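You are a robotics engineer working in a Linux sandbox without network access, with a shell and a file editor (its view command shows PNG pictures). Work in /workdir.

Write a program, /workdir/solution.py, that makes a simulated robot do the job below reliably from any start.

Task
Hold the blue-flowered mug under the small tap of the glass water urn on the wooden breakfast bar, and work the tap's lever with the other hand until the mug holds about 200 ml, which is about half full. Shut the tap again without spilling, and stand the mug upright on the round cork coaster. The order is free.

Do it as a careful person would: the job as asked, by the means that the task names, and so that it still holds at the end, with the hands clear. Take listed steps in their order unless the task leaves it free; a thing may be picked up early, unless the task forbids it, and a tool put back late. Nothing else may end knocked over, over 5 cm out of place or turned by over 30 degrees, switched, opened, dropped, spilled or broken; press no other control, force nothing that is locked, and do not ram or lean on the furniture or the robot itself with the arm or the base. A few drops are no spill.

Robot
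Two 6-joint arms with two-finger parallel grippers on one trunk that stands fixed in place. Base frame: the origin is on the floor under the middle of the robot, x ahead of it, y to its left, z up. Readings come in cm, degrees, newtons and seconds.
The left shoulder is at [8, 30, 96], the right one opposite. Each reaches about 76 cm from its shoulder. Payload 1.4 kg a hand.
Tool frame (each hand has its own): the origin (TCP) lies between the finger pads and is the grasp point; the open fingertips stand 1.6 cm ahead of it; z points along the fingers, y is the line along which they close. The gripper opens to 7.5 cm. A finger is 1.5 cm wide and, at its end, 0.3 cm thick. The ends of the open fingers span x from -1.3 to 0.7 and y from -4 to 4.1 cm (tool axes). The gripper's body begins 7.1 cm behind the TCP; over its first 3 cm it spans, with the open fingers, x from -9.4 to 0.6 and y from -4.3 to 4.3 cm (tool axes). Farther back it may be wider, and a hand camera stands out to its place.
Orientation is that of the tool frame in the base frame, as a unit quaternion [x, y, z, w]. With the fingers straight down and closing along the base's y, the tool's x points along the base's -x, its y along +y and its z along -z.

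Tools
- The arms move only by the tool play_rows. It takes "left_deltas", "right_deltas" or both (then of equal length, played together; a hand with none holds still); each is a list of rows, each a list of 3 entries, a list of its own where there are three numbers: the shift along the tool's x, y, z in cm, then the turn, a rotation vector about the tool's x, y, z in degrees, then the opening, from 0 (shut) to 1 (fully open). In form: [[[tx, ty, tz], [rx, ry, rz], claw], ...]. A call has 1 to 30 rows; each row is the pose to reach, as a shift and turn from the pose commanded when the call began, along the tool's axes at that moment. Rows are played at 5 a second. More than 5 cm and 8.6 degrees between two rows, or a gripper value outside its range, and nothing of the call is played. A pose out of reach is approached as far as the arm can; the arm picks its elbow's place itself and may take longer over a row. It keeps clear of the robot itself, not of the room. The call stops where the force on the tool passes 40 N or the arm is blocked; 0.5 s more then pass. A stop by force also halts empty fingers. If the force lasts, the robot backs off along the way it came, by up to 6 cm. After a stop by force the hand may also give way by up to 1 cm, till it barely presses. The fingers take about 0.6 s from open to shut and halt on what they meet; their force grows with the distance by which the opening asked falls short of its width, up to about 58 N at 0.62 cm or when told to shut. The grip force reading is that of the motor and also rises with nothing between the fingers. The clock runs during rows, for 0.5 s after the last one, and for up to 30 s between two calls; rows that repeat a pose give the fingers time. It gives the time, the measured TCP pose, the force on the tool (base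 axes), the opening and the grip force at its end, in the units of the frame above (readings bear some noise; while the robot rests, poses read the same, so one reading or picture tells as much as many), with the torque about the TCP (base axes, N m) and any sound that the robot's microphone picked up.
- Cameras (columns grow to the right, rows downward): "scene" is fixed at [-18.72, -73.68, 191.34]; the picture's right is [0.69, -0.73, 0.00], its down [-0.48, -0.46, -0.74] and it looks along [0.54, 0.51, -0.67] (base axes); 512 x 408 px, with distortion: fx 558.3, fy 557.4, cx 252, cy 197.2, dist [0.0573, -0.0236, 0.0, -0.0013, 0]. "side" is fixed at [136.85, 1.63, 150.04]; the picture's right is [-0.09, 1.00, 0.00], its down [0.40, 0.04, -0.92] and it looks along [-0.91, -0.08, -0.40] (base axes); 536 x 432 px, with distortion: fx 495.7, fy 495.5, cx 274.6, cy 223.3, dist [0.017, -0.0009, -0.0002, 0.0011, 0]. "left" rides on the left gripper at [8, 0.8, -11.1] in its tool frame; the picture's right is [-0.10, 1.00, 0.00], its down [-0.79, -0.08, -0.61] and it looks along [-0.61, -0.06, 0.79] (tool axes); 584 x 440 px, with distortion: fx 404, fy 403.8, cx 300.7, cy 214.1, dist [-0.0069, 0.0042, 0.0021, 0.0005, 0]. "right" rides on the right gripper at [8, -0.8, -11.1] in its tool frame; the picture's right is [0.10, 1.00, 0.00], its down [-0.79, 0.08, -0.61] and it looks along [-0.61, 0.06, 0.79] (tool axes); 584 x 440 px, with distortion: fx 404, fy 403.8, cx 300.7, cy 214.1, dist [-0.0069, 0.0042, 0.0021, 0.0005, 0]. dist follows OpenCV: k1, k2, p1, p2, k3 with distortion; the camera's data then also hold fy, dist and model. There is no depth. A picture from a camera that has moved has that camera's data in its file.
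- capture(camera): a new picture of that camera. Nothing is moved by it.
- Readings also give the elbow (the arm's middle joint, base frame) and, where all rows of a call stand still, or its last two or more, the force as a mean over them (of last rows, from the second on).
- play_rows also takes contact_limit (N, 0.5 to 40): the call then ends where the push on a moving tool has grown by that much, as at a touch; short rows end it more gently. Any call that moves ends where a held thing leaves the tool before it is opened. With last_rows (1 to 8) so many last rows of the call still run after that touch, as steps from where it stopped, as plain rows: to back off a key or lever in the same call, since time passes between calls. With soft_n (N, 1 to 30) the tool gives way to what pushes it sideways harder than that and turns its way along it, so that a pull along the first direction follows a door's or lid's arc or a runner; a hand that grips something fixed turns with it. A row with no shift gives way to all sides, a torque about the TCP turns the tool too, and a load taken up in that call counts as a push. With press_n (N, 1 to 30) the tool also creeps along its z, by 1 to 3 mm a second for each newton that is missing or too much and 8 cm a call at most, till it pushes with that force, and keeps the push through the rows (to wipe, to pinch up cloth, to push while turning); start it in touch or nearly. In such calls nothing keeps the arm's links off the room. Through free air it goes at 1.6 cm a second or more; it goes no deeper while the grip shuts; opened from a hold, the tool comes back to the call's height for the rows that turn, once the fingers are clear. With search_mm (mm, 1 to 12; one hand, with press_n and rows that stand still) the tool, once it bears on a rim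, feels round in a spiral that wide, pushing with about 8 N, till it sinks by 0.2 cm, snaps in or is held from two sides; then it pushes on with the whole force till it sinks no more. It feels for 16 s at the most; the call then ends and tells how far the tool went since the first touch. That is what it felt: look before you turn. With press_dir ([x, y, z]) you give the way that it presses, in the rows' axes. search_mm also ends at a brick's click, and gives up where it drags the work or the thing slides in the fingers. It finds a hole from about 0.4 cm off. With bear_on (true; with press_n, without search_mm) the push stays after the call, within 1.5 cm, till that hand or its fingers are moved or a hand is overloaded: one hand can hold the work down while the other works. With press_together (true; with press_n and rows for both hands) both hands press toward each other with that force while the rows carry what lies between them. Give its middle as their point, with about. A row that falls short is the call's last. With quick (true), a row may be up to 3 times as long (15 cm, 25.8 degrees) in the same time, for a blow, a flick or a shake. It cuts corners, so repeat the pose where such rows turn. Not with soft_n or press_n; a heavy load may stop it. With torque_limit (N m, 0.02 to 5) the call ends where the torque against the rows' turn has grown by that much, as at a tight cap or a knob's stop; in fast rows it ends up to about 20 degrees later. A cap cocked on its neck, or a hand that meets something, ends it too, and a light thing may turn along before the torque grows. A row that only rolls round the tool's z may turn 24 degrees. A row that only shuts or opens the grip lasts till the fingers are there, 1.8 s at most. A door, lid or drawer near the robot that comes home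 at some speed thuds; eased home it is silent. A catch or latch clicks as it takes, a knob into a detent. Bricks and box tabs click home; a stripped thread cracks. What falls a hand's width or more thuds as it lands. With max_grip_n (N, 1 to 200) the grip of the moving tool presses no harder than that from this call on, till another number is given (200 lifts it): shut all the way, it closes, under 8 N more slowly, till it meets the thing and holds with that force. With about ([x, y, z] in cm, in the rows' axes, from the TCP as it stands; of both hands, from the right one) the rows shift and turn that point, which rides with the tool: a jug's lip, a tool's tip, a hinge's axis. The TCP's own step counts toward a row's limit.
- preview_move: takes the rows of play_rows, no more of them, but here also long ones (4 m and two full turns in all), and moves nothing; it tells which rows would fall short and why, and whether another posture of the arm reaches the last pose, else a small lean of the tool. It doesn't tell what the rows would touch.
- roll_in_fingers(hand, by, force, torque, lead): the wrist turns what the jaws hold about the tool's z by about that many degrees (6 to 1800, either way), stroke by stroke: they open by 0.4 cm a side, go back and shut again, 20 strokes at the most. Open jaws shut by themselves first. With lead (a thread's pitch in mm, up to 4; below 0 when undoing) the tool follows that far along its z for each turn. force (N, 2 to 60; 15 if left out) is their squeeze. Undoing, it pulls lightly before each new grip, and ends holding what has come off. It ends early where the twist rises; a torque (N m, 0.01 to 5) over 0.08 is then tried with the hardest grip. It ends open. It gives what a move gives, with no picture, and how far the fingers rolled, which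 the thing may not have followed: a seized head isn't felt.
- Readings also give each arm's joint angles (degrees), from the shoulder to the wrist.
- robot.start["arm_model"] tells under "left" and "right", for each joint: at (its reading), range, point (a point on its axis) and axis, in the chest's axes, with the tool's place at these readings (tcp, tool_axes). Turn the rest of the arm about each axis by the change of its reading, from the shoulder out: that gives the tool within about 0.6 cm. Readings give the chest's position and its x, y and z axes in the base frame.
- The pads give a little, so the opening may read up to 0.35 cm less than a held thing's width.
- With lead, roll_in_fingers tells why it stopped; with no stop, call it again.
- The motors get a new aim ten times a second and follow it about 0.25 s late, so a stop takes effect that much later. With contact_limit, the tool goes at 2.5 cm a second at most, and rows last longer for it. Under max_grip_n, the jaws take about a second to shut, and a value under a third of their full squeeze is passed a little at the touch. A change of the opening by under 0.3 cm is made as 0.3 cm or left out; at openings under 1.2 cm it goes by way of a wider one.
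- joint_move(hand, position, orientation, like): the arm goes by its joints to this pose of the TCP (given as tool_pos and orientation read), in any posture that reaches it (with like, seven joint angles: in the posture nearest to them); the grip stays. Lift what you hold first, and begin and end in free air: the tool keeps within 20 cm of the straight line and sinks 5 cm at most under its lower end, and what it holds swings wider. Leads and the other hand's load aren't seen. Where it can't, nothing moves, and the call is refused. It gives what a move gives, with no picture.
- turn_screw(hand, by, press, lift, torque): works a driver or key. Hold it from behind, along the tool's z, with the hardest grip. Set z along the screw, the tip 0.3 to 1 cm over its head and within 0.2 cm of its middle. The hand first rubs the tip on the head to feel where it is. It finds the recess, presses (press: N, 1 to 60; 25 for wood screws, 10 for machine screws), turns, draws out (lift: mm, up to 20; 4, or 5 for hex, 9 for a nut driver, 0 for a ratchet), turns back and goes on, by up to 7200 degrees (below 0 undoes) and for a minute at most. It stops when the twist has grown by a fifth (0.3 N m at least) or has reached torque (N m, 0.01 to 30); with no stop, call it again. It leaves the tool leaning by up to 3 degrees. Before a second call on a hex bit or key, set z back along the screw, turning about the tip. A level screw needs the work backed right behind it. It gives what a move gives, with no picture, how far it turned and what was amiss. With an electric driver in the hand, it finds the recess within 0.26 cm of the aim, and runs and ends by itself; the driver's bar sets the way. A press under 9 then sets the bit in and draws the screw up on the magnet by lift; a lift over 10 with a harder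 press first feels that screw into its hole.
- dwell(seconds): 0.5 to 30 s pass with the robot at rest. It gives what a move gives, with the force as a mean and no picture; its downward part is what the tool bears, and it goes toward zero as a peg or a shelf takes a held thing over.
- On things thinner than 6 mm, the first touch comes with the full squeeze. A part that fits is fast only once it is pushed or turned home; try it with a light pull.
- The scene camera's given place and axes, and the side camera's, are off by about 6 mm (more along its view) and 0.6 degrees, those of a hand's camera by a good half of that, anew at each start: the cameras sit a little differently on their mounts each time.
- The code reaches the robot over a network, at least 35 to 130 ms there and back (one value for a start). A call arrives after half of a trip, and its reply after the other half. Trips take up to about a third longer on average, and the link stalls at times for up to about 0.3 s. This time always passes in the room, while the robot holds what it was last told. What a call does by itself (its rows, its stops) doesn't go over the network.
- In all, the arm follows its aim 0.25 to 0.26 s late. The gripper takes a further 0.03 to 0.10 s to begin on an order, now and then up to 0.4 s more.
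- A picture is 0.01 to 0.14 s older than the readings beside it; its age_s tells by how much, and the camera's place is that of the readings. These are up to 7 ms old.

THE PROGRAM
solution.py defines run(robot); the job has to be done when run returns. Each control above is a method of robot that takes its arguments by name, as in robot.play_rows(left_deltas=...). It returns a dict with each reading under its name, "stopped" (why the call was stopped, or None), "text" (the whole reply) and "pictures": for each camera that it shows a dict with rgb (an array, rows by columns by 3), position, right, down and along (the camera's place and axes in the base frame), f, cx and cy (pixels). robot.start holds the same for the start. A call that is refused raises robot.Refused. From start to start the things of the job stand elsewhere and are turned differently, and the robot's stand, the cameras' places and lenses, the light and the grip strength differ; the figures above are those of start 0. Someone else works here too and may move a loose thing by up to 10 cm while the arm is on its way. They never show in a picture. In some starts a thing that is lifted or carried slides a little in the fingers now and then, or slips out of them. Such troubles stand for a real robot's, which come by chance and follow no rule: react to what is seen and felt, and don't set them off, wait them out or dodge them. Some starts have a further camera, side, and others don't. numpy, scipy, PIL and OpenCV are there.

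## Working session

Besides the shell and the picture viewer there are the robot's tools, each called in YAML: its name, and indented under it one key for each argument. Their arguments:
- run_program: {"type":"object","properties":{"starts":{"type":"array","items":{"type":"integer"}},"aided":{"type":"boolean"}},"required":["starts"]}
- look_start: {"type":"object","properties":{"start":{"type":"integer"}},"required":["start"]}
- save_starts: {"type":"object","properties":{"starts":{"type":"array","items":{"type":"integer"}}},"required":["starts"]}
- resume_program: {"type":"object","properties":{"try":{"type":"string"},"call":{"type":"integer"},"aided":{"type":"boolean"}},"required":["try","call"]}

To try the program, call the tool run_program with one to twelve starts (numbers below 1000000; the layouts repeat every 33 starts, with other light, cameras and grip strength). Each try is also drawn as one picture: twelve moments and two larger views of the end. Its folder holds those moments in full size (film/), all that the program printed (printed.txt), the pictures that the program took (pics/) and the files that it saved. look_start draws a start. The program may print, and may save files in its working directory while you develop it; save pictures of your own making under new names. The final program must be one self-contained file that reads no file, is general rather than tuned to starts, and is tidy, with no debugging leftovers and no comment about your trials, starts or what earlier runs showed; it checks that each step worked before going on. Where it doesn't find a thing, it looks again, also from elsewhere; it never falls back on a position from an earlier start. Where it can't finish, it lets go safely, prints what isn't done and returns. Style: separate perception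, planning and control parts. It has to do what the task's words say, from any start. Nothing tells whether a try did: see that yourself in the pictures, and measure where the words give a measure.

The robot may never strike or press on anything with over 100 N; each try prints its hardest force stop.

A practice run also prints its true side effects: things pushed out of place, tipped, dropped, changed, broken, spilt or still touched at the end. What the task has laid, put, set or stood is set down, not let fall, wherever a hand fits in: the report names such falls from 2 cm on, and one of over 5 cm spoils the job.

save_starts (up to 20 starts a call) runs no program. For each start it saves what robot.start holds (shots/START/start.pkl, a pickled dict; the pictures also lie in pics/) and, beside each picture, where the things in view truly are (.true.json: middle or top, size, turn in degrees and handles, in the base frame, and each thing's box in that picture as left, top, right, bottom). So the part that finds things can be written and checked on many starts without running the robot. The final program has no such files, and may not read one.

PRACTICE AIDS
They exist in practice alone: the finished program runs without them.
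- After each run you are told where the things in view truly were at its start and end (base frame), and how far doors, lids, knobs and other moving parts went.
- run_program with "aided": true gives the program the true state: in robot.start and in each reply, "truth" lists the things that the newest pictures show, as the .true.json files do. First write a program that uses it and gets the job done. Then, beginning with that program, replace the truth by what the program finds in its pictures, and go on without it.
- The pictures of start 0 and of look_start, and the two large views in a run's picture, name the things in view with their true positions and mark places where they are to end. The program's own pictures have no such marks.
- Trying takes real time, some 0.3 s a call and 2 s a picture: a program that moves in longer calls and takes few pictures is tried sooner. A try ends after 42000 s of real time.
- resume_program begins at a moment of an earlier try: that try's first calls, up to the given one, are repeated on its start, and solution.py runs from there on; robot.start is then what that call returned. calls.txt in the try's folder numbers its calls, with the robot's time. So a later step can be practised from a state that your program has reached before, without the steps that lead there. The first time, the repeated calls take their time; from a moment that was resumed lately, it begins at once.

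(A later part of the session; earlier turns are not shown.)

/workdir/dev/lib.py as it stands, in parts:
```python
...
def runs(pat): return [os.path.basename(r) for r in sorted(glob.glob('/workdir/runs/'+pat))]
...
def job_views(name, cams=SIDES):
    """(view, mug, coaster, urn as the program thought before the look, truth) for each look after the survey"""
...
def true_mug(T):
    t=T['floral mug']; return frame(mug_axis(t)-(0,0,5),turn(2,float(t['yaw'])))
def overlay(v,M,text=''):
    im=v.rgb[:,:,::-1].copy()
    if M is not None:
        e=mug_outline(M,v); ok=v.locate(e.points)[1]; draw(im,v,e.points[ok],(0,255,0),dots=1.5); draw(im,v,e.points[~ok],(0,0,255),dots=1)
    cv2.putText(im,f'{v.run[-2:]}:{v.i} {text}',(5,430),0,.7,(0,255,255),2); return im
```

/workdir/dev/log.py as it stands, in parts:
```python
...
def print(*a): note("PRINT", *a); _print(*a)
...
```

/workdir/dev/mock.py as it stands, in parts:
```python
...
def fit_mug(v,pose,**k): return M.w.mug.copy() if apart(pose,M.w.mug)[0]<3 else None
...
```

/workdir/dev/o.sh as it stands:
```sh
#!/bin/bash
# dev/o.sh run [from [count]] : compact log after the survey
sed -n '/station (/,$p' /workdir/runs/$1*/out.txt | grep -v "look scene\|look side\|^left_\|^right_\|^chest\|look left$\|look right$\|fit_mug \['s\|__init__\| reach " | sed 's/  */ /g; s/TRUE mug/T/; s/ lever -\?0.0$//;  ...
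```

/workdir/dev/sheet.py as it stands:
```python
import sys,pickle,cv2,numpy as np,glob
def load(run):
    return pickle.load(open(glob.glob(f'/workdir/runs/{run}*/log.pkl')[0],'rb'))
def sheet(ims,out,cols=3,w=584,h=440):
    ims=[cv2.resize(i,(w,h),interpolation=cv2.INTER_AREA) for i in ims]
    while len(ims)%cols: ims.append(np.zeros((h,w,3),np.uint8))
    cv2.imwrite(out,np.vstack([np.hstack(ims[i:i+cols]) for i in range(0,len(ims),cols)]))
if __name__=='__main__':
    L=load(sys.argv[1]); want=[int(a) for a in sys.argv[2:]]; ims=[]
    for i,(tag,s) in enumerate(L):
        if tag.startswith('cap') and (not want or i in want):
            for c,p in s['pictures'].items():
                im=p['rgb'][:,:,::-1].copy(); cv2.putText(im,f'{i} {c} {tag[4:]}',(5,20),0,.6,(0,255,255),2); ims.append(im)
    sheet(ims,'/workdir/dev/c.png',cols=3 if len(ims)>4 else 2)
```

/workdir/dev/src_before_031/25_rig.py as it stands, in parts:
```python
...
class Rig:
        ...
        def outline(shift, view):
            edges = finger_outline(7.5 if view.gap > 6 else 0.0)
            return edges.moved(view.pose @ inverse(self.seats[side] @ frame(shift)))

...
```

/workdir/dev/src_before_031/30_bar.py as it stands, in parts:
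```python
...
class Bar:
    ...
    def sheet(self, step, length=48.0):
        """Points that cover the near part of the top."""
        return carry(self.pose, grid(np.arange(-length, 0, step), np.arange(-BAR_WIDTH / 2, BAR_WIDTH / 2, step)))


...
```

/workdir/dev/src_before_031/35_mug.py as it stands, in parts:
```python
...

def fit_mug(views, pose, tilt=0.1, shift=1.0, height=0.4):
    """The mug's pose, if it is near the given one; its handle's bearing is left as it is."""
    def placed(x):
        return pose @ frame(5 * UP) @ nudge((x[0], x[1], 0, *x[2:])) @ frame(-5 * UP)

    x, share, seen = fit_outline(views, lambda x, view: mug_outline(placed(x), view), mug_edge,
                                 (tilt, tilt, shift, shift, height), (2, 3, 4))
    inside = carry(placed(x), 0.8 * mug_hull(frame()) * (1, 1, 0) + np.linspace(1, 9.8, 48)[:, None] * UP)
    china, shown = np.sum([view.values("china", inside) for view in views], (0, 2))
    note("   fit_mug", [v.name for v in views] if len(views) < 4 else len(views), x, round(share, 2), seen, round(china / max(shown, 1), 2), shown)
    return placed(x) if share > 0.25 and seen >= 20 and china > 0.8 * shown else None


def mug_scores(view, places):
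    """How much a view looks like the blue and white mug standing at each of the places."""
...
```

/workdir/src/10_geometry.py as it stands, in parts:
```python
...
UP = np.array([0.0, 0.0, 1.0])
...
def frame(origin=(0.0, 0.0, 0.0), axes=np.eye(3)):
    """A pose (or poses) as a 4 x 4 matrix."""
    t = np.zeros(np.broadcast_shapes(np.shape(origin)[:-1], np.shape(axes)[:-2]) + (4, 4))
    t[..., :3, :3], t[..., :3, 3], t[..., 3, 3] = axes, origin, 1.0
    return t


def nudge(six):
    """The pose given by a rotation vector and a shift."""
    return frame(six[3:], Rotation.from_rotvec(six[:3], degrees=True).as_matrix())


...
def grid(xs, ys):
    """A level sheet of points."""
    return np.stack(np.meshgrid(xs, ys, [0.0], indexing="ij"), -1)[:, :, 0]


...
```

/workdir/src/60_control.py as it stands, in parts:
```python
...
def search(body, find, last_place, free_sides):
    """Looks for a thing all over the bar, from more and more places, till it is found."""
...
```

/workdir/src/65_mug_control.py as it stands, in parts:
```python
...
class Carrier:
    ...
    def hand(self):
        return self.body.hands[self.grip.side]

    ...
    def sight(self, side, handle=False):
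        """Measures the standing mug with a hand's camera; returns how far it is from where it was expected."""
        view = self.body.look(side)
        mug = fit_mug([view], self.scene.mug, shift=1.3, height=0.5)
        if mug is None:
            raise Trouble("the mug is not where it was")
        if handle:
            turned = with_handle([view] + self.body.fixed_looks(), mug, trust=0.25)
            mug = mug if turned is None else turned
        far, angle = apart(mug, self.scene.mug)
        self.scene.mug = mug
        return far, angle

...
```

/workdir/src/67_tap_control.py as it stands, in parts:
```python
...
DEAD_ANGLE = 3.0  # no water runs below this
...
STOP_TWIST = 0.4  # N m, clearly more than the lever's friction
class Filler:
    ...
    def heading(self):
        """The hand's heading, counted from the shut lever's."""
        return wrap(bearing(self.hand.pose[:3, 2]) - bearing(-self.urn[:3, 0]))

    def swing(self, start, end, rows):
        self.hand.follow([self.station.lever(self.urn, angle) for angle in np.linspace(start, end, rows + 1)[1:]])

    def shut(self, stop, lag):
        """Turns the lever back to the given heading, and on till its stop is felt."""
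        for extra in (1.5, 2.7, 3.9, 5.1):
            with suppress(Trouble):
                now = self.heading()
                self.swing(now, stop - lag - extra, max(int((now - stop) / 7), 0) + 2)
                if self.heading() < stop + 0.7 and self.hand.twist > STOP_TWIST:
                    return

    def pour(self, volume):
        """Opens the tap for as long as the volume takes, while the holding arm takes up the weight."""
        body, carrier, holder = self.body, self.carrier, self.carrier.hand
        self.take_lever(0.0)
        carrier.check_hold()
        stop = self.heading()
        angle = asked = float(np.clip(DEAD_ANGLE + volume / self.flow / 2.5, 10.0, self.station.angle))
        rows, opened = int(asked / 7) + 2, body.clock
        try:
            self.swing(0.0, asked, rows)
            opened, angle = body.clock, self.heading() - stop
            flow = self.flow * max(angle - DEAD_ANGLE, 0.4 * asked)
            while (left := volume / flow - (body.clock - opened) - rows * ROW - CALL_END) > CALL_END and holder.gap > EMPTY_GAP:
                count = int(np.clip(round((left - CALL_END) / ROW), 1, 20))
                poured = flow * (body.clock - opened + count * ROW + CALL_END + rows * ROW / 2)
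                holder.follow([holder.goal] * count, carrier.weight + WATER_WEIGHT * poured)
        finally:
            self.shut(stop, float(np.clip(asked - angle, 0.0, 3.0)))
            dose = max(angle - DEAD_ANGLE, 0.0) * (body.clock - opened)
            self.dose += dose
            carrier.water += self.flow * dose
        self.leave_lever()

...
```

```bash
cd /workdir/dev; cat > t61.py <<'E'
exec(open('/workdir/dev/lib.py').read())
import re
LAST=[]
def note(*a): LAST[:]=a
rows=[]
for name in runs('02[5-9]*')+runs('03*'):
    try: t=open(f'/workdir/runs/{name}/out.txt').read(); J=job_views(name)
    except Exception as e: continue
    if 'calibrate' not in t: continue
    # looks that belong to sight: a look followed by fit_mug and then handle/sight/PRINT not where
    lines=t.split('\n'); want=set()
    for k,l in enumerate(lines):
        m=re.match(r'  #(\d+) \S+ look (left|right)',l)
        if m:
            for l2 in lines[k+1:k+12]:
                if re.search(r'look (left|right)|check_hold|inspect|coaster_in|find_mug|fingers|reach',l2): break
                if re.search(r'\] sight |not where it was',l2): want.add(int(m[1])); break
    for v,mug,co,urn,T in J:
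        if v.i not in want: continue
        x=None
        def placed(x): return mug @ frame(5 * UP) @ nudge((x[0], x[1], 0, *x[2:])) @ frame(-5 * UP)
        r=fit_mug([v],mug,shift=1.3,height=0.5); _,_,x,share,seen,china,shown=LAST
        M=placed(x); tm=true_mug(T)
        err=np.linalg.norm((M-tm)[:2,3])
        g=grid(np.arange(-12,12.1,1.0),np.arange(-12,12.1,1.0)); P=g+M[:3,3]; P[...,2]=mug[2,3]+0.2
        s=mug_scores(v,P); d=np.linalg.norm(g,axis=-1)
        rows.append((name,v.i,err,share,seen,china,s[d<2.5].max(),s[d>4].max(),np.linalg.norm((P.reshape(-1,3)[s.argmax()]-M[:3,3])[:2]),r is not None))
pickle.dump(rows,open('t61.pkl','wb'))
print(len(rows))
f=lambda r:'%s %d err %.1f share %.2f seen %d china %.2f own %.2f far %.2f best@%.1f ok %s'%r
print('FALSE'); [print(f(r)) for r in rows if r[2]>3.2]
good=[r for r in rows if r[2]<=3.2]
print('TRUE lowest share'); [print(f(r)) for r in sorted(good,key=lambda r:r[3])[:10]]
print('TRUE lowest china'); [print(f(r)) for r in sorted(good,key=lambda r:r[5])[:6]]
print('TRUE lowest margin'); [print(f(r)) for r in sorted(good,key=lambda r:r[6]-r[7])[:10]]
E
time python3 t61.py
```

```text
263
FALSE
025_start20 28 err 6.9 share 0.30 seen 66 china 0.71 own 0.67 far 0.75 best@4.5 ok False
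025_start22 31 err 8.3 share 0.33 seen 62 china 0.70 own 0.30 far 0.86 best@7.6 ok False
026_start32 32 err 6.9 share 0.28 seen 53 china 0.71 own 0.91 far 0.92 best@6.0 ok False
026_start48 28 err 5.9 share 0.12 seen 56 china 0.26 own 0.19 far 0.85 best@8.2 ok False
029_start109 51 err 5.2 share 0.47 seen 53 china 0.88 own 0.70 far 0.89 best@6.3 ok True
029_start109 57 err 9.3 share 0.23 seen 55 china 0.52 own 0.57 far 1.04 best@6.7 ok False
029_start115 32 err 7.4 share 0.21 seen 38 china 0.32 own -0.06 far 0.91 best@8.2 ok False
029_start126 52 err 8.0 share 0.22 seen 76 china 0.73 own 0.79 far 0.84 best@3.0 ok False
029_start99 54 err 7.6 share 0.41 seen 77 china 0.88 own 0.83 far 0.73 best@3.2 ok True
029_start99 58 err 7.6 share 0.42 seen 76 china 0.74 own 0.58 far 0.77 best@5.7 ok False
031_start133 55 err 6.1 share 0.28 seen 78 china 0.84 own 0.71 far 0.81 best@3.2 ok True
031_start133 59 err 5.6 share 0.35 seen 61 china 0.86 own 0.51 far 0.81 best@5.1 ok True
031_start135 28 err 7.1 share 0.29 seen 71 china 0.80 own 1.13 far 1.11 best@2.0 ok False
031_start136 28 err 5.7 share 0.28 seen 71 china 0.79 own 0.83 far 0.80 best@3.0 ok False
031_start137 28 err 6.6 share 0.36 seen 60 china 0.81 own 0.54 far 1.10 best@8.1 ok True
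031_start138 28 err 4.3 share 0.59 seen 68 china 1.00 own 0.98 far 0.89 best@2.2 ok True
031_start139 28 err 4.3 share 0.62 seen 72 china 0.95 own 1.04 far 0.95 best@2.2 ok True
031_start141 28 err 7.0 share 0.51 seen 52 china 0.77 own 0.85 far 1.10 best@5.4 ok False
031_start143 28 err 7.6 share 0.41 seen 60 china 0.93 own 0.94 far 0.95 best@3.6 ok True
TRUE lowest share
029_start109 301 err 2.3 share 0.21 seen 53 china 0.82 own 0.56 far 0.73 best@12.4 ok False
029_start109 97 err 2.3 share 0.24 seen 54 china 0.85 own 0.65 far 0.73 best@7.0 ok False
029_start109 68 err 2.8 share 0.25 seen 49 china 0.81 own 0.81 far 0.73 best@1.0 ok True
029_start109 84 err 2.5 share 0.27 seen 49 china 0.80 own 0.65 far 0.71 best@7.0 ok True
029_start109 73 err 2.4 share 0.31 seen 39 china 0.71 own 0.55 far 0.71 best@11.2 ok False
029_start109 124 err 2.5 share 0.32 seen 47 china 0.75 own 0.61 far 0.72 best@12.4 ok False
029_start109 210 err 2.5 share 0.43 seen 48 china 0.76 own 0.61 far 0.76 best@12.4 ok False
029_start109 151 err 2.8 share 0.44 seen 45 china 0.76 own 0.59 far 0.64 best@2.8 ok False
029_start111 161 err 1.5 share 0.52 seen 77 china 0.98 own 0.85 far 0.80 best@1.0 ok True
029_start111 113 err 1.6 share 0.55 seen 65 china 1.00 own 0.95 far 0.91 best@0.0 ok True
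TRUE lowest china
029_start109 73 err 2.4 share 0.31 seen 39 china 0.71 own 0.55 far 0.71 best@11.2 ok False
029_start109 124 err 2.5 share 0.32 seen 47 china 0.75 own 0.61 far 0.72 best@12.4 ok False
029_start109 151 err 2.8 share 0.44 seen 45 china 0.76 own 0.59 far 0.64 best@2.8 ok False
029_start109 210 err 2.5 share 0.43 seen 48 china 0.76 own 0.61 far 0.76 best@12.4 ok False
029_start109 84 err 2.5 share 0.27 seen 49 china 0.80 own 0.65 far 0.71 best@7.0 ok True
029_start109 68 err 2.8 share 0.25 seen 49 china 0.81 own 0.81 far 0.73 best@1.0 ok True
TRUE lowest margin
029_start109 73 err 2.4 share 0.31 seen 39 china 0.71 own 0.55 far 0.71 best@11.2 ok False
029_start109 301 err 2.3 share 0.21 seen 53 china 0.82 own 0.56 far 0.73 best@12.4 ok False
031_start109 77 err 1.0 share 0.68 seen 80 china 0.93 own 0.65 far 0.80 best@7.3 ok True
025_start21 62 err 1.0 share 0.82 seen 39 china 0.99 own 0.67 far 0.81 best@12.6 ok True
029_start109 210 err 2.5 share 0.43 seen 48 china 0.76 own 0.61 far 0.76 best@12.4 ok False
031_start133 32 err 0.9 share 0.79 seen 44 china 1.00 own 0.74 far 0.88 best@10.2 ok True
031_start109 27 err 1.2 share 0.62 seen 40 china 1.00 own 0.59 far 0.71 best@11.4 ok True
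025_start21 191 err 1.6 share 0.59 seen 65 china 0.97 own 0.65 far 0.77 best@5.0 ok True
029_start109 27 err 1.1 share 0.62 seen 40 china 1.00 own 0.58 far 0.69 best@11.4 ok True
029_start109 124 err 2.5 share 0.32 seen 47 china 0.75 own 0.61 far 0.72 best@12.4 ok False
real	0m28.318s
user	0m35.909s
sys	0m2.263s
```

```bash
cd /workdir/dev; cat > t62.py <<'E'
exec(open('/workdir/dev/lib.py').read())
LAST=[]
def note(*a): LAST[:]=a
ims=[]
for name,idx in [('029_start109',[68,97,124]),('031_start138',[28]),('031_start139',[28]),('031_start143',[28,60]),('029_start99',[54]),('031_start133',[55])]:
    for v,mug,co,urn,T in job_views(name):
        if v.i in idx:
            fit_mug([v],mug,shift=1.3,height=0.5); x=LAST[2]
            M=mug @ frame(5 * UP) @ nudge((x[0], x[1], 0, *x[2:])) @ frame(-5 * UP)
            ims.append(overlay(v,M,f'{name[-3:]} {LAST[3]} {LAST[5]}'))
sheet(ims,'/workdir/dev/c.png')
E
python3 t62.py; cd ..; dev/o.sh 031_start138 | cut -c1-200 | head -24
```

```text
 station (2.5918762778962923, Station(grip='left', pitch=65, flank=0, heading=180.0), yaw=-65.0, pitch=80, angle=35))
 legs 160 [('r', 55, 0, 180, [57.0, -17.0], 149), ('l', 65, 0, 180, [61.0, -10.0], 119)]
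#25 [43.8] pick_up 'right', pitch=55, flank=0, heading=180.0)
 #28 [50.6] look right T [71.06 -22.72 95. ] yaw -169.0 tilt 0
 fit_mug ['right'] [-0. 0. -2.35 -2.55 0.57] 0.59 68 1.0 41.0
 fit_mug ['right'] [-0. 0. -0.05 -0. -0.01] 0.59 68 1.0 41.0
 handle -2.0 0.18 -0.09
 #30 [50.6] sight [66.87 -23.43 95.53] yaw -168 tilt 0.0
 #32 [53.6] look right T [71.06 -22.72 95. ] yaw -169.0 tilt 0
 fit_mug ['right'] [-0. 0. -2.28 -0.31 -0.48] 0.88 57 1.0 44.0
 #32 [53.6] sight [69.04 -22.65 95.06] yaw -168 tilt 0.0
 #34 [55.0] look right T [71.06 -22.72 95. ] yaw -169.0 tilt 0
 fit_mug ['right'] [-0. 0. -0.1 -0.02 -0.01] 0.92 54 0.99 41.0
 #34 [55.0] sight [69.14 -22.61 95.05] yaw -168 tilt 0.0
 #36 [58.5] fingers right 0.0 gap 0.76 F [-5.2, -0.3, 0.4] off [0.15 -0.08 -0.13]
 #37 [58.5] look right T [70.95 -22.65 95. ] yaw -167.0 tilt 0
 fit_mug ['right'] [-0.01 0. -0.07 0.05 -0.01] 0.8 67 1.0 31.0
 #39 [60.7] look right T [70.46 -22.92 95.2 ] yaw -169.0 tilt 2
 pattern [-0.82 0.58 -0.4 0.01 -0. -0.08] -0.06 759
PRINT Could not fill the mug this time, as the mug has slipped.
#39 [60.7] set_down
 #42 [66.0] fingers right 4.4 gap 4.38 F [-0.8, -0.2, 1.3] off [0.34 -0.03 0.73]
#44 [71.9] find_mug_again
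 #46 [77.0] look left T [71.16 -22.82 95. ] yaw -169.0 tilt 0
```

View /workdir/dev/c.png

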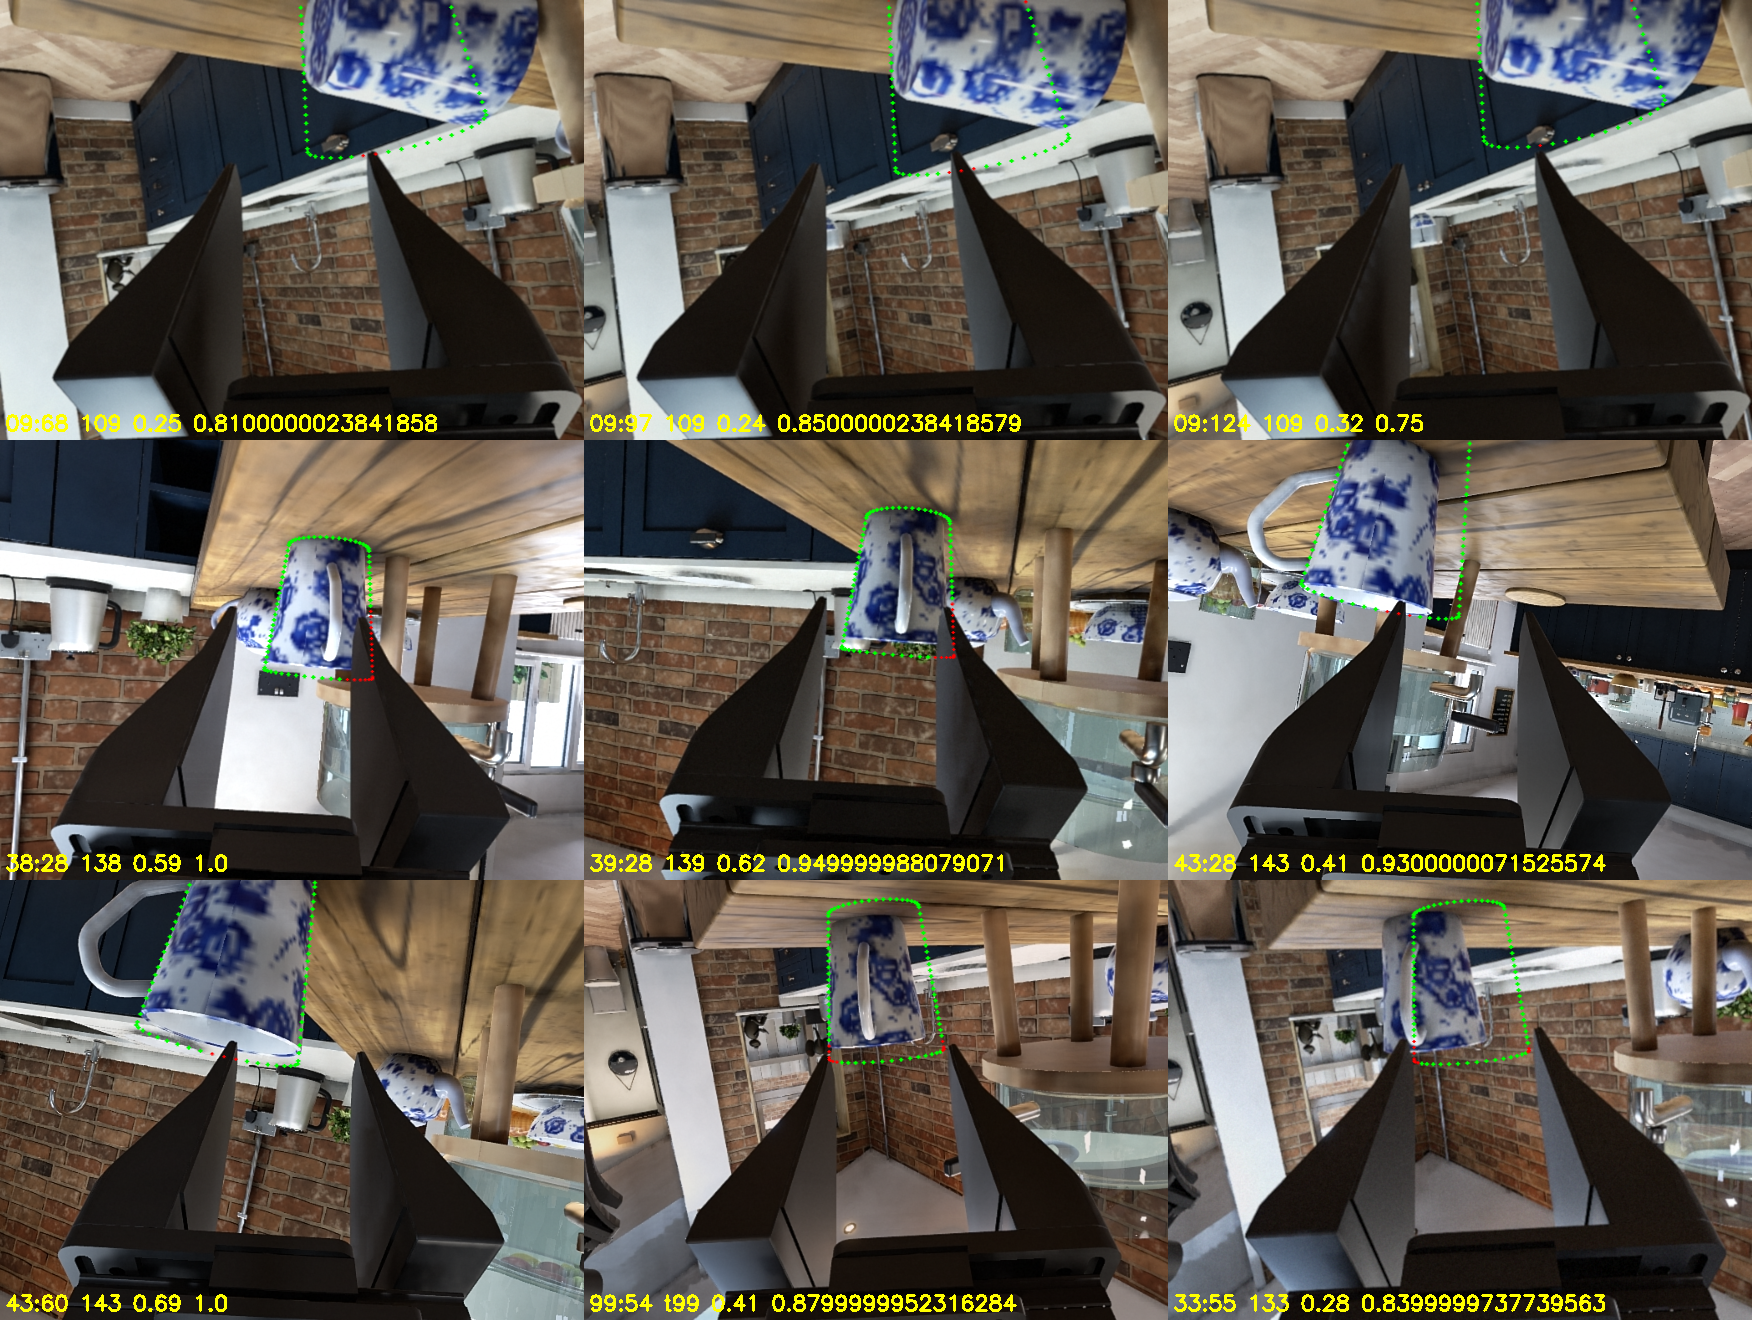

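```bash
cd /workdir; python3 - <<'E'
import glob,re
for f in sorted(glob.glob('runs/02[3-9]*/out.txt')+glob.glob('runs/03*/out.txt')):
    if '029_start109' in f: continue
    last=''
    for l in open(f):
        if re.match(r' *#',l) and 'look' not in l and 'reach' not in l: last=l[:40].strip()
        m=re.match(r"   fit_mug (\[.*?\]|\d+) \[.*\] (\S+) (\d+) (\S+) (\S+)",l)
        if m:
            s,n,c=float(m[2]),int(m[3]),float(m[4])
            if s>0.25 and n>=20 and c>0.8 and s+c<1.52: print(f[5:-8],last,'|',m[1],s,n,c,round(s+c,2))
E
```

```text
025_start15 #50 [80.4] find_mug_again | ['scene'] 0.51 88 1.0 1.51
025_start20 #29 [49.5] find_mug_again | 4 0.49 295 1.0 1.49
025_start21 #130 [205.2] fingers right 0.0 gap 0.7 | ['right'] 0.58 71 0.91 1.49
025_start22 #224 [374.7] find_mug_again | 4 0.51 349 0.99 1.5
026_start26 #47 [73.7] fingers right 4.4 gap 4.45 | ['side'] 0.43 88 1.0 1.43
026_start26 #51 [76.7] pick_up Grip(side='left', pit | ['side'] 0.38 88 0.92 1.3
026_start28 #24 [26.4] calibrate {'left': 946, 'ri | ['left'] 0.63 27 0.84 1.47
026_start48 #24 [26.9] calibrate {'left': 925, 'ri | ['left'] 0.49 88 1.0 1.49
029_start101 #25 [43.7] pick_up Grip(side='right', pi | ['side'] 0.29 88 0.89 1.18
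029_start101 #62 [95.7] fingers left 0.0 gap 0.74 F | ['left'] 0.53 70 0.94 1.47
029_start107 #92 [144.9] fingers right 0.0 gap 0.76 | ['right'] 0.61 69 0.88 1.49
029_start111 #24 [26.6] calibrate {'left': 754, 'ri | 16 0.53 511 0.94 1.47
029_start111 #24 [26.6] calibrate {'left': 754, 'ri | ['left'] 0.52 66 0.99 1.51
029_start111 #45 [70.8] find_mug_again | 4 0.52 324 0.98 1.5
029_start111 #115 [174.6] fingers left 0.0 gap 0.78 | ['left'] 0.47 67 0.99 1.46
029_start111 #159 [254.2] sight [ 52.94 -18.64  95. | ['left'] 0.52 77 0.98 1.5
029_start111 #164 [260.7] fingers left 0.0 gap 0.74 | ['left'] 0.44 70 0.98 1.42
029_start118 #24 [27.4] calibrate {'left': 1116, 'r | 16 0.52 461 0.93 1.45
029_start118 #25 [42.6] pick_up Grip(side='right', pi | ['side'] 0.43 88 0.96 1.39
029_start118 #48 [77.6] find_mug_again | 4 0.41 349 0.99 1.4
029_start118 #76 [124.7] find_mug_again | 4 0.46 338 0.99 1.45
029_start118 #104 [165.6] fingers right 4.4 gap 4.4 | ['side'] 0.54 88 0.97 1.51
029_start118 #171 [275.4] fingers right 4.4 gap 4.3 | ['side'] 0.48 88 1.0 1.48
029_start118 #200 [315.7] find_mug_again | 4 0.48 352 0.99 1.47
029_start118 #230 [364.5] find_mug_again | 4 0.51 352 0.99 1.5
029_start126 #24 [27.2] calibrate {'left': 795, 'ri | 16 0.51 500 0.96 1.47
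029_start126 #53 [80.8] find_mug_again | 4 0.46 299 0.89 1.35
029_start126 #61 [98.8] find_mug_again | ['side'] 0.4 85 0.9 1.3
029_start126 #69 [119.6] find_mug_again | 4 0.55 340 0.95 1.5
029_start126 #69 [119.6] find_mug_again | ['side'] 0.4 85 0.89 1.29
029_start126 #77 [139.1] find_mug_again | 4 0.54 340 0.95 1.49
029_start126 #77 [139.1] find_mug_again | ['side'] 0.4 85 0.89 1.29
029_start126 #85 [158.7] find_mug_again | 4 0.54 340 0.95 1.49
029_start126 #85 [158.7] find_mug_again | ['side'] 0.41 85 0.89 1.3
029_start126 #93 [178.3] find_mug_again | ['side'] 0.39 85 0.89 1.28
029_start126 #101 [197.8] find_mug_again | ['side'] 0.39 85 0.89 1.28
029_start126 #109 [217.4] find_mug_again | 4 0.56 337 0.95 1.51
029_start126 #109 [217.4] find_mug_again | ['side'] 0.4 85 0.89 1.29
029_start126 #117 [237.0] find_mug_again | ['side'] 0.4 85 0.89 1.29
029_start126 #125 [256.6] find_mug_again | 4 0.56 340 0.95 1.51
029_start126 #125 [256.6] find_mug_again | ['side'] 0.4 85 0.89 1.29
029_start126 #133 [276.4] find_mug_again | 4 0.56 338 0.95 1.51
029_start126 #133 [276.4] find_mug_again | ['side'] 0.4 85 0.89 1.29
029_start99 #51 [76.8] pick_up Grip(side='left', pit | ['left'] 0.41 77 0.88 1.29
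029_start99 #51 [76.8] pick_up Grip(side='left', pit | ['left'] 0.42 77 0.88 1.3
031_start109 #44 [69.3] fingers right 4.4 gap 4.39 | ['scene'] 0.51 64 0.98 1.49
031_start109 #79 [120.5] sight [50.44  1.48 94.86] | ['right'] 0.58 63 0.93 1.51
031_start109 #101 [161.1] pick_up Grip(side='right', | ['scene'] 0.51 88 0.98 1.49
031_start109 #109 [172.3] fingers right 0.0 gap 0.7 | ['right'] 0.53 72 0.94 1.47
031_start109 #218 [348.3] find_mug_again | 4 0.47 312 0.99 1.46
031_start109 #218 [348.3] find_mug_again | ['right'] 0.5 88 0.99 1.49
031_start126 #24 [27.2] calibrate {'left': 798, 'ri | 16 0.51 496 0.98 1.49
031_start133 #52 [78.8] pick_up Grip(side='left', pit | ['left'] 0.28 78 0.84 1.12
031_start133 #52 [78.8] pick_up Grip(side='left', pit | ['left'] 0.26 77 0.85 1.11
031_start133 #52 [78.8] pick_up Grip(side='left', pit | ['scene'] 0.37 88 0.81 1.18
031_start133 #52 [78.8] pick_up Grip(side='left', pit | ['side'] 0.43 88 0.98 1.41
031_start133 #57 [87.2] sight [52.55 -7.73 95.67] y | ['left'] 0.35 61 0.86 1.21
031_start135 #185 [320.7] pick_up Grip(side='left', p | ['scene'] 0.51 88 1.0 1.51
031_start137 #25 [41.9] pick_up Grip(side='right', pi | ['right'] 0.36 60 0.81 1.17
031_start137 #25 [41.9] pick_up Grip(side='right', pi | ['right'] 0.36 60 0.81 1.17
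031_start137 #25 [41.9] pick_up Grip(side='right', pi | ['side'] 0.34 88 0.82 1.16
031_start143 #25 [42.5] pick_up Grip(side='right', pi | ['right'] 0.41 60 0.93 1.34
031_start143 #25 [42.5] pick_up Grip(side='right', pi | ['right'] 0.43 60 0.92 1.35
```

```bash
cd /workdir; cp -r src dev/src_before_032; python3 - <<'E'
import re
def sub(f,a,b):
    t=open(f).read(); assert t.count(a)==1,(f,a,t.count(a)); open(f,'w').write(t.replace(a,b))
f='src/35_mug.py'
sub(f,'''def fit_mug(views, pose, tilt=0.1, shift=1.0, height=0.4):
    """The mug's pose, if it is near the given one; its handle's bearing is left as it is."""''','''def fit_mug(views, pose, tilt=0.1, shift=1.0, height=0.4, strict=False):
    """The mug's pose, if it is near the given one; its handle's bearing is left as it is.

    A strict fit does not put up with a mug that only overlaps the outline.
    """''')
sub(f,'''    return placed(x) if share > 0.25 and seen >= 20 and china > 0.8 * shown else None''','''    filled = china / max(shown, 1)
    return placed(x) if seen >= 20 and filled > 0.8 and share > (1.38 - filled if strict else 0.25) else None''')
sub('src/65_mug_control.py','mug = fit_mug([view], self.scene.mug, shift=1.3, height=0.5)','mug = fit_mug([view], self.scene.mug, shift=1.3, height=0.5, strict=True)')
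f='src/67_tap_control.py'
sub(f,'''        """Turns the lever back to the given heading, and on till its stop is felt."""
        for extra in (1.5, 2.7, 3.9, 5.1):
            with suppress(Trouble):
                now = self.heading()
                self.swing(now, stop - lag - extra, max(int((now - stop) / 7), 0) + 2)
                if self.heading() < stop + 0.7 and self.hand.twist > STOP_TWIST:
                    return
''','''        """Turns the lever back to the given heading, and on till its stop is felt; returns the time when the flow ended."""
        ended = self.body.clock
        for extra in (1.5, 2.7, 3.9, 5.1):
            now = self.heading()
            with suppress(Trouble):
                self.swing(now, stop - lag - extra, max(int((now - stop) / 7), 0) + 2)
            if now > stop + DEAD_ANGLE:
                ended = self.body.clock
            if self.heading() < stop + 0.7 and self.hand.twist > STOP_TWIST:
                break
        return ended
''')
sub(f,'''            self.shut(stop, float(np.clip(asked - angle, 0.0, 3.0)))
            dose = max(angle - DEAD_ANGLE, 0.0) * (body.clock - opened)
''','''            ended = self.shut(stop, float(np.clip(asked - angle, 0.0, 3.0)))
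            dose = max(angle - DEAD_ANGLE, 0.0) * (ended - opened)
''')
E
grep -n "fit_mug" dev/mock.py; cat dev/mocks.sh; dev/mk.sh
```

```text
56:def fit_mug(v,pose,**k): return M.w.mug.copy() if apart(pose,M.w.mug)[0]<3 else None
#!/bin/bash
# mocks.sh flags... : run all layouts in two halves, show only the odd ones
cd /workdir/dev; K=$(python3 -c "import pickle;print(*sorted(pickle.load(open('scenes.pkl','rb'))))"); A=$(echo $K | tr ' ' '\n' | awk 'NR%2'); B=$(echo $K | tr ' ' '\n' | awk 'NR%2==0')
OMP_NUM_THREADS=1 python3 mock.py $A "$@" > m1.txt 2>&1 & OMP_NUM_THREADS=1 python3 mock.py $B "$@" > m2.txt 2>&1; wait
cat m1.txt m2.txt | grep -v "^The mug stands\|held thing left\|not where it was" | uniq | awk '/^[0-9]+ [0-9]+s/ { if (odd || /\(/) print; else { s=$1":"; for(i=11;i<=NF && $i !~ /{/;i++) s=s $i; all=all " " s }; odd=0; next } { print; odd=1 } END { print all }' | cut -c1-600
```

```bash
cd /workdir; timeout 570 dev/mocks.sh -t
```

```text
0 246s calls 88 pics 65 water 196 off 0.0 rR lH lH {'furn': 1.8, 'arms': 2.2, 'slack': 3.2, 'tap': 3.0, 'mug': (0.9, 45), 'inset': 4.8, 'mug-urn': (0.7, 57)} 6
2 236s calls 87 pics 61 water 205 off 0.0 rH lH lH {'furn': 1.4, 'arms': 3.3, 'slack': 1.8, 'tap': 1.8, 'mug': (0.9, 44), 'inset': 7.2, 'mug-urn': (0.5, 54)} 5
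6 237s calls 86 pics 62 water 205 off 0.0 rH lH lH {'furn': 1.8, 'arms': 1.8, 'slack': 9.2, 'tap': 3.6, 'mug': 1.3, 'inset': 6.0, 'mug-urn': (0.7, 52)} 6
8 301s calls 114 pics 85 water 203 off 0.0 rR rH lR rH lH {'furn': 1.2, 'arms': 2.3, 'slack': 5.0, 'tap': (-0.3, 51), 'mug': (0.7, 42), 'inset': 3.9, 'mug-urn': (-0.0, 53)} 7
14 241s calls 88 pics 62 water 205 off 0.0 rH lH lH {'furn': 2.4, 'arms': 2.0, 'slack': 2.2, 'tap': 2.5, 'mug': (0.9, 44), 'inset': 4.0, 'mug-urn': (0.7, 54)} 5
16 269s calls 100 pics 73 water 205 off 0.0 rR rR lH lH {'furn': 2.0, 'arms': 2.0, 'slack': 2.4, 'tap': 2.0, 'mug': 1.3, 'inset': 2.5, 'mug-urn': (0.9, 68)} 5
18 297s calls 112 pics 86 water 195 off 0.0 rR lH rH rH lH {'furn': (0.3, 55), 'arms': 1.7, 'slack': 10.9, 'tap': 3.0, 'mug': 1.0, 'inset': 3.8, 'mug-urn': (0.6, 66)} 6
22 207s calls 72 pics 51 water 205 off 0.0 lH lH {'furn': 1.9, 'arms': 3.3, 'slack': 1.7, 'tap': 3.0, 'mug': 1.0, 'inset': 3.9, 'mug-urn': (0.3, 40)} 4
27 260s calls 98 pics 74 water 204 off 0.0 rR rH rH lH {'furn': (0.3, 40), 'arms': 1.7, 'slack': 4.9, 'tap': 2.7, 'mug': (0.9, 41), 'inset': 3.8, 'mug-urn': 1.0} 5
30 230s calls 85 pics 59 water 205 off 0.0 rH lH lH {'furn': 1.7, 'arms': 2.9, 'slack': 10.9, 'tap': 2.9, 'mug': (-0.1, 1), 'inset': 3.3, 'mug-urn': (0.8, 53)} 6
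1 224s calls 83 pics 59 water 204 off 0.0 rR lH lH {'furn': 2.0, 'arms': 2.6, 'slack': 11.0, 'tap': 4.0, 'mug': (0.3, 42), 'inset': 5.5, 'mug-urn': 1.0} 6
3 231s calls 84 pics 60 water 205 off 0.0 rH lH lH {'furn': 1.5, 'arms': 2.2, 'slack': 8.7, 'tap': 4.0, 'mug': (0.8, 42), 'inset': 4.2, 'mug-urn': (0.1, 52)} 6
9 259s calls 96 pics 72 water 195 off 0.0 rR rH lH lH {'furn': 2.2, 'arms': 2.2, 'slack': 10.4, 'tap': 4.0, 'mug': 1.0, 'inset': 9.2, 'mug-urn': (0.9, 65)} 7
11 261s calls 96 pics 72 water 196 off 0.0 rR rH lH lH {'furn': 2.0, 'arms': 1.8, 'slack': 1.8, 'tap': 3.8, 'mug': (0.5, 54), 'inset': 5.5, 'mug-urn': (0.7, 64)} 7
13 196s calls 68 pics 48 water 196 off 0.0 lH lH {'furn': 1.8, 'arms': 2.2, 'slack': 3.0, 'tap': 2.6, 'mug': (0.8, 29), 'inset': 4.5, 'mug-urn': 1.0} 4
17 234s calls 84 pics 61 water 195 off 0.0 rR lH lH {'furn': 1.8, 'arms': 2.6, 'slack': 9.7, 'tap': 3.7, 'mug': (0.4, 43), 'inset': 4.1, 'mug-urn': (0.5, 53)} 6
19 253s calls 95 pics 71 water 205 off 0.0 rR rH rH lH {'furn': (0.3, 39), 'arms': 1.7, 'slack': 10.0, 'tap': 2.7, 'mug': 1.2, 'inset': 6.3, 'mug-urn': (0.1, 50)} 6
21 316s calls 115 pics 84 water 202 off 0.0 rR lH rH rH lH {'furn': 1.2, 'arms': 3.0, 'slack': 5.0, 'tap': 2.8, 'mug': (0.8, 57), 'inset': 6.8, 'mug-urn': (0.7, 68)} 8
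29 262s calls 98 pics 72 water 196 off 0.0 rR rH lH lH {'furn': 1.8, 'arms': 2.9, 'slack': 7.1, 'tap': 2.9, 'mug': (0.9, 55), 'inset': 2.2, 'mug-urn': (0.9, 65)} 5
31 257s calls 96 pics 72 water 195 off 0.0 rR rH lH lH {'furn': 1.9, 'arms': 2.9, 'slack': 6.0, 'tap': 3.5, 'mug': (0.3, 55), 'inset': 4.1, 'mug-urn': (0.2, 65)} 7
 4:rHlHlRlH 10:rRlRrHrHlH 12:rRrRlHlH 20:rHlHlH 5:rRlHlH 7:rHlHlH 15:rRrHlHlH 23:rRrHlHlH
```

run_program:
  starts: [145,146,149,155,161,162,163,140,151,153]
  aided: true

```text
start 145: the program ran to its end; ended at 200 s after 107 calls; force stops 0; side effects: none; picture: runs/032_start145/film.png
truly, at the start (base frame, cm): floral mug middle [61.9, -16.7, 100.0], turned 147.0 degrees; cork coaster middle [54.6, 11.2, 95.3], turned -78.0 degrees
truly, at the end (base frame, cm): floral mug middle [53.0, 12.6, 100.7], turned 126.0 degrees; cork coaster middle [54.6, 11.2, 95.3], turned -78.0 degrees
truly, parts that move: water filter urn tap turns from 0 (shut) to 80 (open) degrees: 0 at the start, 0 to 35.1 on the way, -0 at the end
Could not fill the mug this time, as the mug is not where it was.
The mug stands on the coaster with about 205 ml of water.

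start 146: the program ran to its end; ended at 270 s after 159 calls; force stops 0; side effects: none; picture: runs/032_start146/film.png
truly, at the start (base frame, cm): floral mug middle [60.4, -20.7, 100.0], turned -178.0 degrees; cork coaster middle [53.8, 23.6, 95.3], turned -14.0 degrees; water filter urn tap middle [49.0, 1.0, 113.1], turned to 0.0 degrees (shut 0.0, open 80.0)
truly, at the end (base frame, cm): floral mug middle [52.3, 24.2, 100.7], turned 129.0 degrees; cork coaster middle [53.8, 23.6, 95.3], turned -14.0 degrees; water filter urn tap middle [48.9, 1.4, 113.1], turned to -0.0 degrees (shut 0.0, open 80.0)
truly, parts that move: water filter urn tap turns from 0 (shut) to 80 (open) degrees: 0 at the start, 0 to 34.4 on the way, -0 at the end
Could not stand it on the coaster this time, as the mug has slipped.
The mug stands on the coaster with about 205 ml of water.

start 149: the program ran to its end; ended at 314 s after 181 calls; force stops 0; side effects: none; picture: runs/032_start149/film.png
truly, at the start (base frame, cm): floral mug middle [51.2, -23.0, 100.0], turned 8.0 degrees; cork coaster middle [49.5, 13.9, 95.3], turned 106.0 degrees
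truly, at the end (base frame, cm): floral mug middle [48.2, 15.5, 100.7], turned 115.0 degrees; cork coaster middle [49.5, 13.9, 95.3], turned 106.0 degrees
truly, parts that move: water filter urn tap turns from 0 (shut) to 80 (open) degrees: 0 at the start, 0 to 35.7 on the way, -0 at the end
Could not fill the mug this time, as the mug has slipped.
Could not fill the mug this time, as the mug has slipped.
The mug stands on the coaster with about 214 ml of water.

start 155: the program ran to its end; ended at 347 s after 220 calls; force stops 0; side effects: none; picture: runs/032_start155/film.png
truly, at the start (base frame, cm): floral mug middle [65.6, -29.1, 100.0], turned -77.0 degrees; cork coaster middle [54.4, 11.7, 95.3], turned -90.0 degrees; water filter urn tap middle [52.4, -9.0, 113.1], turned to 0.0 degrees (shut 0.0, open 80.0)
truly, at the end (base frame, cm): floral mug middle [53.5, 13.2, 100.7], turned 111.0 degrees; cork coaster middle [54.4, 11.8, 95.3], turned -90.0 degrees; water filter urn tap middle [52.4, -8.8, 113.1], turned to -0.0 degrees (shut 0.0, open 80.0)
truly, parts that move: water filter urn tap turns from 0 (shut) to 80 (open) degrees: 0 at the start, 0 to 35 on the way, -0 at the end
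Could not stand it on the coaster this time, as the mug has slipped.
The mug stands on the coaster with about 203 ml of water.

start 161: the program ran to its end; ended at 357 s after 198 calls; force stops 0; side effects: none; picture: runs/032_start161/film.png
truly, at the start (base frame, cm): floral mug middle [62.1, -29.4, 100.0], turned -107.0 degrees; cork coaster middle [70.8, 9.9, 95.3], turned -145.0 degrees; water filter urn tap middle [57.2, -9.0, 113.1], turned to 0.0 degrees (shut 0.0, open 80.0); water filter urn middle [68.8, -9.0, 107.5], turned -90.0 degrees
truly, at the end (base frame, cm): floral mug middle [68.4, -27.0, 100.0], turned -133.0 degrees; cork coaster middle [70.8, 9.9, 95.3], turned -145.0 degrees; water filter urn tap middle [57.2, -9.0, 113.1], turned to 0.0 degrees (shut 0.0, open 80.0)
truly, parts that move: water filter urn tap turns from 0 (shut) to 80 (open) degrees: 0 at the start, 0 to 0 on the way, 0 at the end
Could not fill the mug this time, as the mug is not where it was.
Could not fill the mug this time, as the mug's handle is not where it was.
Could not fill the mug this time, as the mug's handle is not where it was.
Could not fill the mug this time, as the mug's handle is not where it was.
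Could not fill the mug this time, as the mug's handle is not where it was.
Could not fill the mug this time, as the mug's handle is not where it was.
Could not fill the mug this time, as the mug's handle is not where it was.
Could not fill the mug this time, as the mug's handle is not where it was.
Could not fill the mug this time, as the mug's handle is not where it was.
Could not fill the mug this time, as the mug's handle is not where it was.
Could not fill the mug this time, as the mug's handle is not where it was.
Could not fill the mug this time, as the mug's handle is not where it was.
Not done: fill the mug; stand it on the coaster.

start 162: the program ran to its end; ended at 355 s after 213 calls; force stops 0; side effects: none; picture: runs/032_start162/film.png
truly, at the start (base frame, cm): floral mug middle [52.3, -28.9, 100.0], turned 180.0 degrees; cork coaster middle [58.4, 12.7, 95.3], turned -114.0 degrees; water filter urn tap middle [57.9, -7.5, 113.1], turned to 0.0 degrees (shut 0.0, open 80.0)
truly, at the end (base frame, cm): floral mug middle [57.1, 14.0, 100.7], turned 132.0 degrees; cork coaster middle [58.4, 12.7, 95.3], turned -114.0 degrees; water filter urn tap middle [57.8, -7.1, 113.1], turned to -0.0 degrees (shut 0.0, open 80.0)
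truly, parts that move: water filter urn tap turns from 0 (shut) to 80 (open) degrees: 0 at the start, 0 to 34.8 on the way, -0 at the end
Could not stand it on the coaster this time, as a move ended early (stopped in row 2 (left hand): the held thing left the tool; the commanded pose is now the measured one).
The mug stands on the coaster with about 208 ml of water.

start 163: the program ran to its end; ended at 323 s after 192 calls; force stops 0; side effects: none; picture: runs/032_start163/film.png
truly, at the start (base frame, cm): floral mug middle [69.2, -32.3, 100.0], turned -78.0 degrees; cork coaster middle [49.2, 12.8, 95.3], turned -157.0 degrees; water filter urn tap middle [57.9, -1.6, 113.1], turned to 0.0 degrees (shut 0.0, open 80.0)
truly, at the end (base frame, cm): floral mug middle [47.7, 14.5, 100.7], turned 120.0 degrees; cork coaster middle [49.2, 12.8, 95.3], turned -157.0 degrees
truly, parts that move: water filter urn tap turns from 0 (shut) to 80 (open) degrees: 0 at the start, 0 to 35.1 on the way, -0 at the end
Could not fill the mug this time, as the mug has slipped.
Could not fill the mug this time, as the mug has slipped.
The mug stands on the coaster with about 203 ml of water.

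start 140: the program ran to its end; ended at 543 s after 331 calls; force stops 0; side effects: none; picture: runs/032_start140/film.png
truly, at the start (base frame, cm): floral mug middle [56.7, -32.7, 100.0], turned -33.0 degrees; cork coaster middle [75.3, 12.9, 95.3], turned -63.0 degrees; water filter urn tap middle [60.4, -7.4, 113.1], turned to 0.0 degrees (shut 0.0, open 80.0)
truly, at the end (base frame, cm): floral mug middle [73.7, 13.0, 100.7], turned 164.0 degrees; cork coaster middle [75.3, 12.9, 95.3], turned -63.0 degrees
truly, parts that move: water filter urn tap turns from 0 (shut) to 80 (open) degrees: 0 at the start, 0 to 26.7 on the way, -0 at the end
Could not fill the mug this time, as the mug is not where it was.
Could not fill the mug this time, as the mug has slipped.
Could not fill the mug this time, as the mug has slipped.
Could not stand it on the coaster this time, as the mug has slipped.
Could not stand it on the coaster this time, as a move ended early (stopped in row 10 (right hand): the held thing left the tool; the commanded pose is now the measured one).
Could not stand it on the coaster this time, as a move ended early (stopped in row 6 (left hand): the held thing left the tool; the commanded pose is now the measured one).
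Could not stand it on the coaster this time, as a move ended early (stopped in row 7 (left hand): the held thing left the tool; the commanded pose is now the measured one).
Could not stand it on the coaster this time, as a move ended early (stopped in row 2 (left hand): the arm was blocked; the commanded pose is now the measured one).
The mug stands on the coaster with about 203 ml of water.

start 151: the program ran to its end; ended at 284 s after 179 calls; force stops 0; side effects: none; picture: runs/032_start151/film.png
truly, at the start (base frame, cm): floral mug middle [38.5, -19.4, 100.0], turned -38.0 degrees; cork coaster middle [68.7, 12.0, 95.3], turned -94.0 degrees; kitchen-side bar stool middle [53.7, -46.7, 34.5], turned 135.0 degrees; water filter urn middle [60.6, -16.5, 107.5], turned -135.0 degrees
truly, at the end (base frame, cm): floral mug middle [66.5, 11.7, 100.7], turned -177.0 degrees; cork coaster middle [68.7, 12.0, 95.3], turned -94.0 degrees; water filter urn middle [60.6, -16.5, 107.5], turned -135.0 degrees; water filter urn tap middle [52.4, -8.3, 113.1], turned to -0.0 degrees (shut 0.0, open 80.0)
truly, parts that move: water filter urn tap turns from 0 (shut) to 80 (open) degrees: 0 at the start, 0 to 36.2 on the way, -0 at the end
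Could not fill the mug this time, as the mug is not where it was.
The mug stands on the coaster with about 208 ml of water.

start 153: the program ran to its end; ended at 433 s after 249 calls; force stops 0; side effects: spilled 3 ml or g; picture: runs/032_start153/film.png
truly, at the start (base frame, cm): floral mug middle [57.0, -28.6, 100.0], turned -21.0 degrees; cork coaster middle [71.8, 9.3, 95.3], turned -43.0 degrees
truly, at the end (base frame, cm): floral mug middle [69.6, 9.2, 100.7], turned 165.0 degrees; cork coaster middle [71.8, 9.3, 95.3], turned -43.0 degrees
truly, parts that move: water filter urn tap turns from 0 (shut) to 80 (open) degrees: 0 at the start, 0 to 19.9 on the way, 0 at the end
Could not fill the mug this time, as the mug is not where it was.
Could not fill the mug this time, as there is no free way for the hand.
Could not stand it on the coaster this time, as the mug has slipped.
Could not stand it on the coaster this time, as the mug is not where it was.
Could not stand it on the coaster this time, as the mug is not where it was.
The mug stands on the coaster with about 203 ml of water.
```

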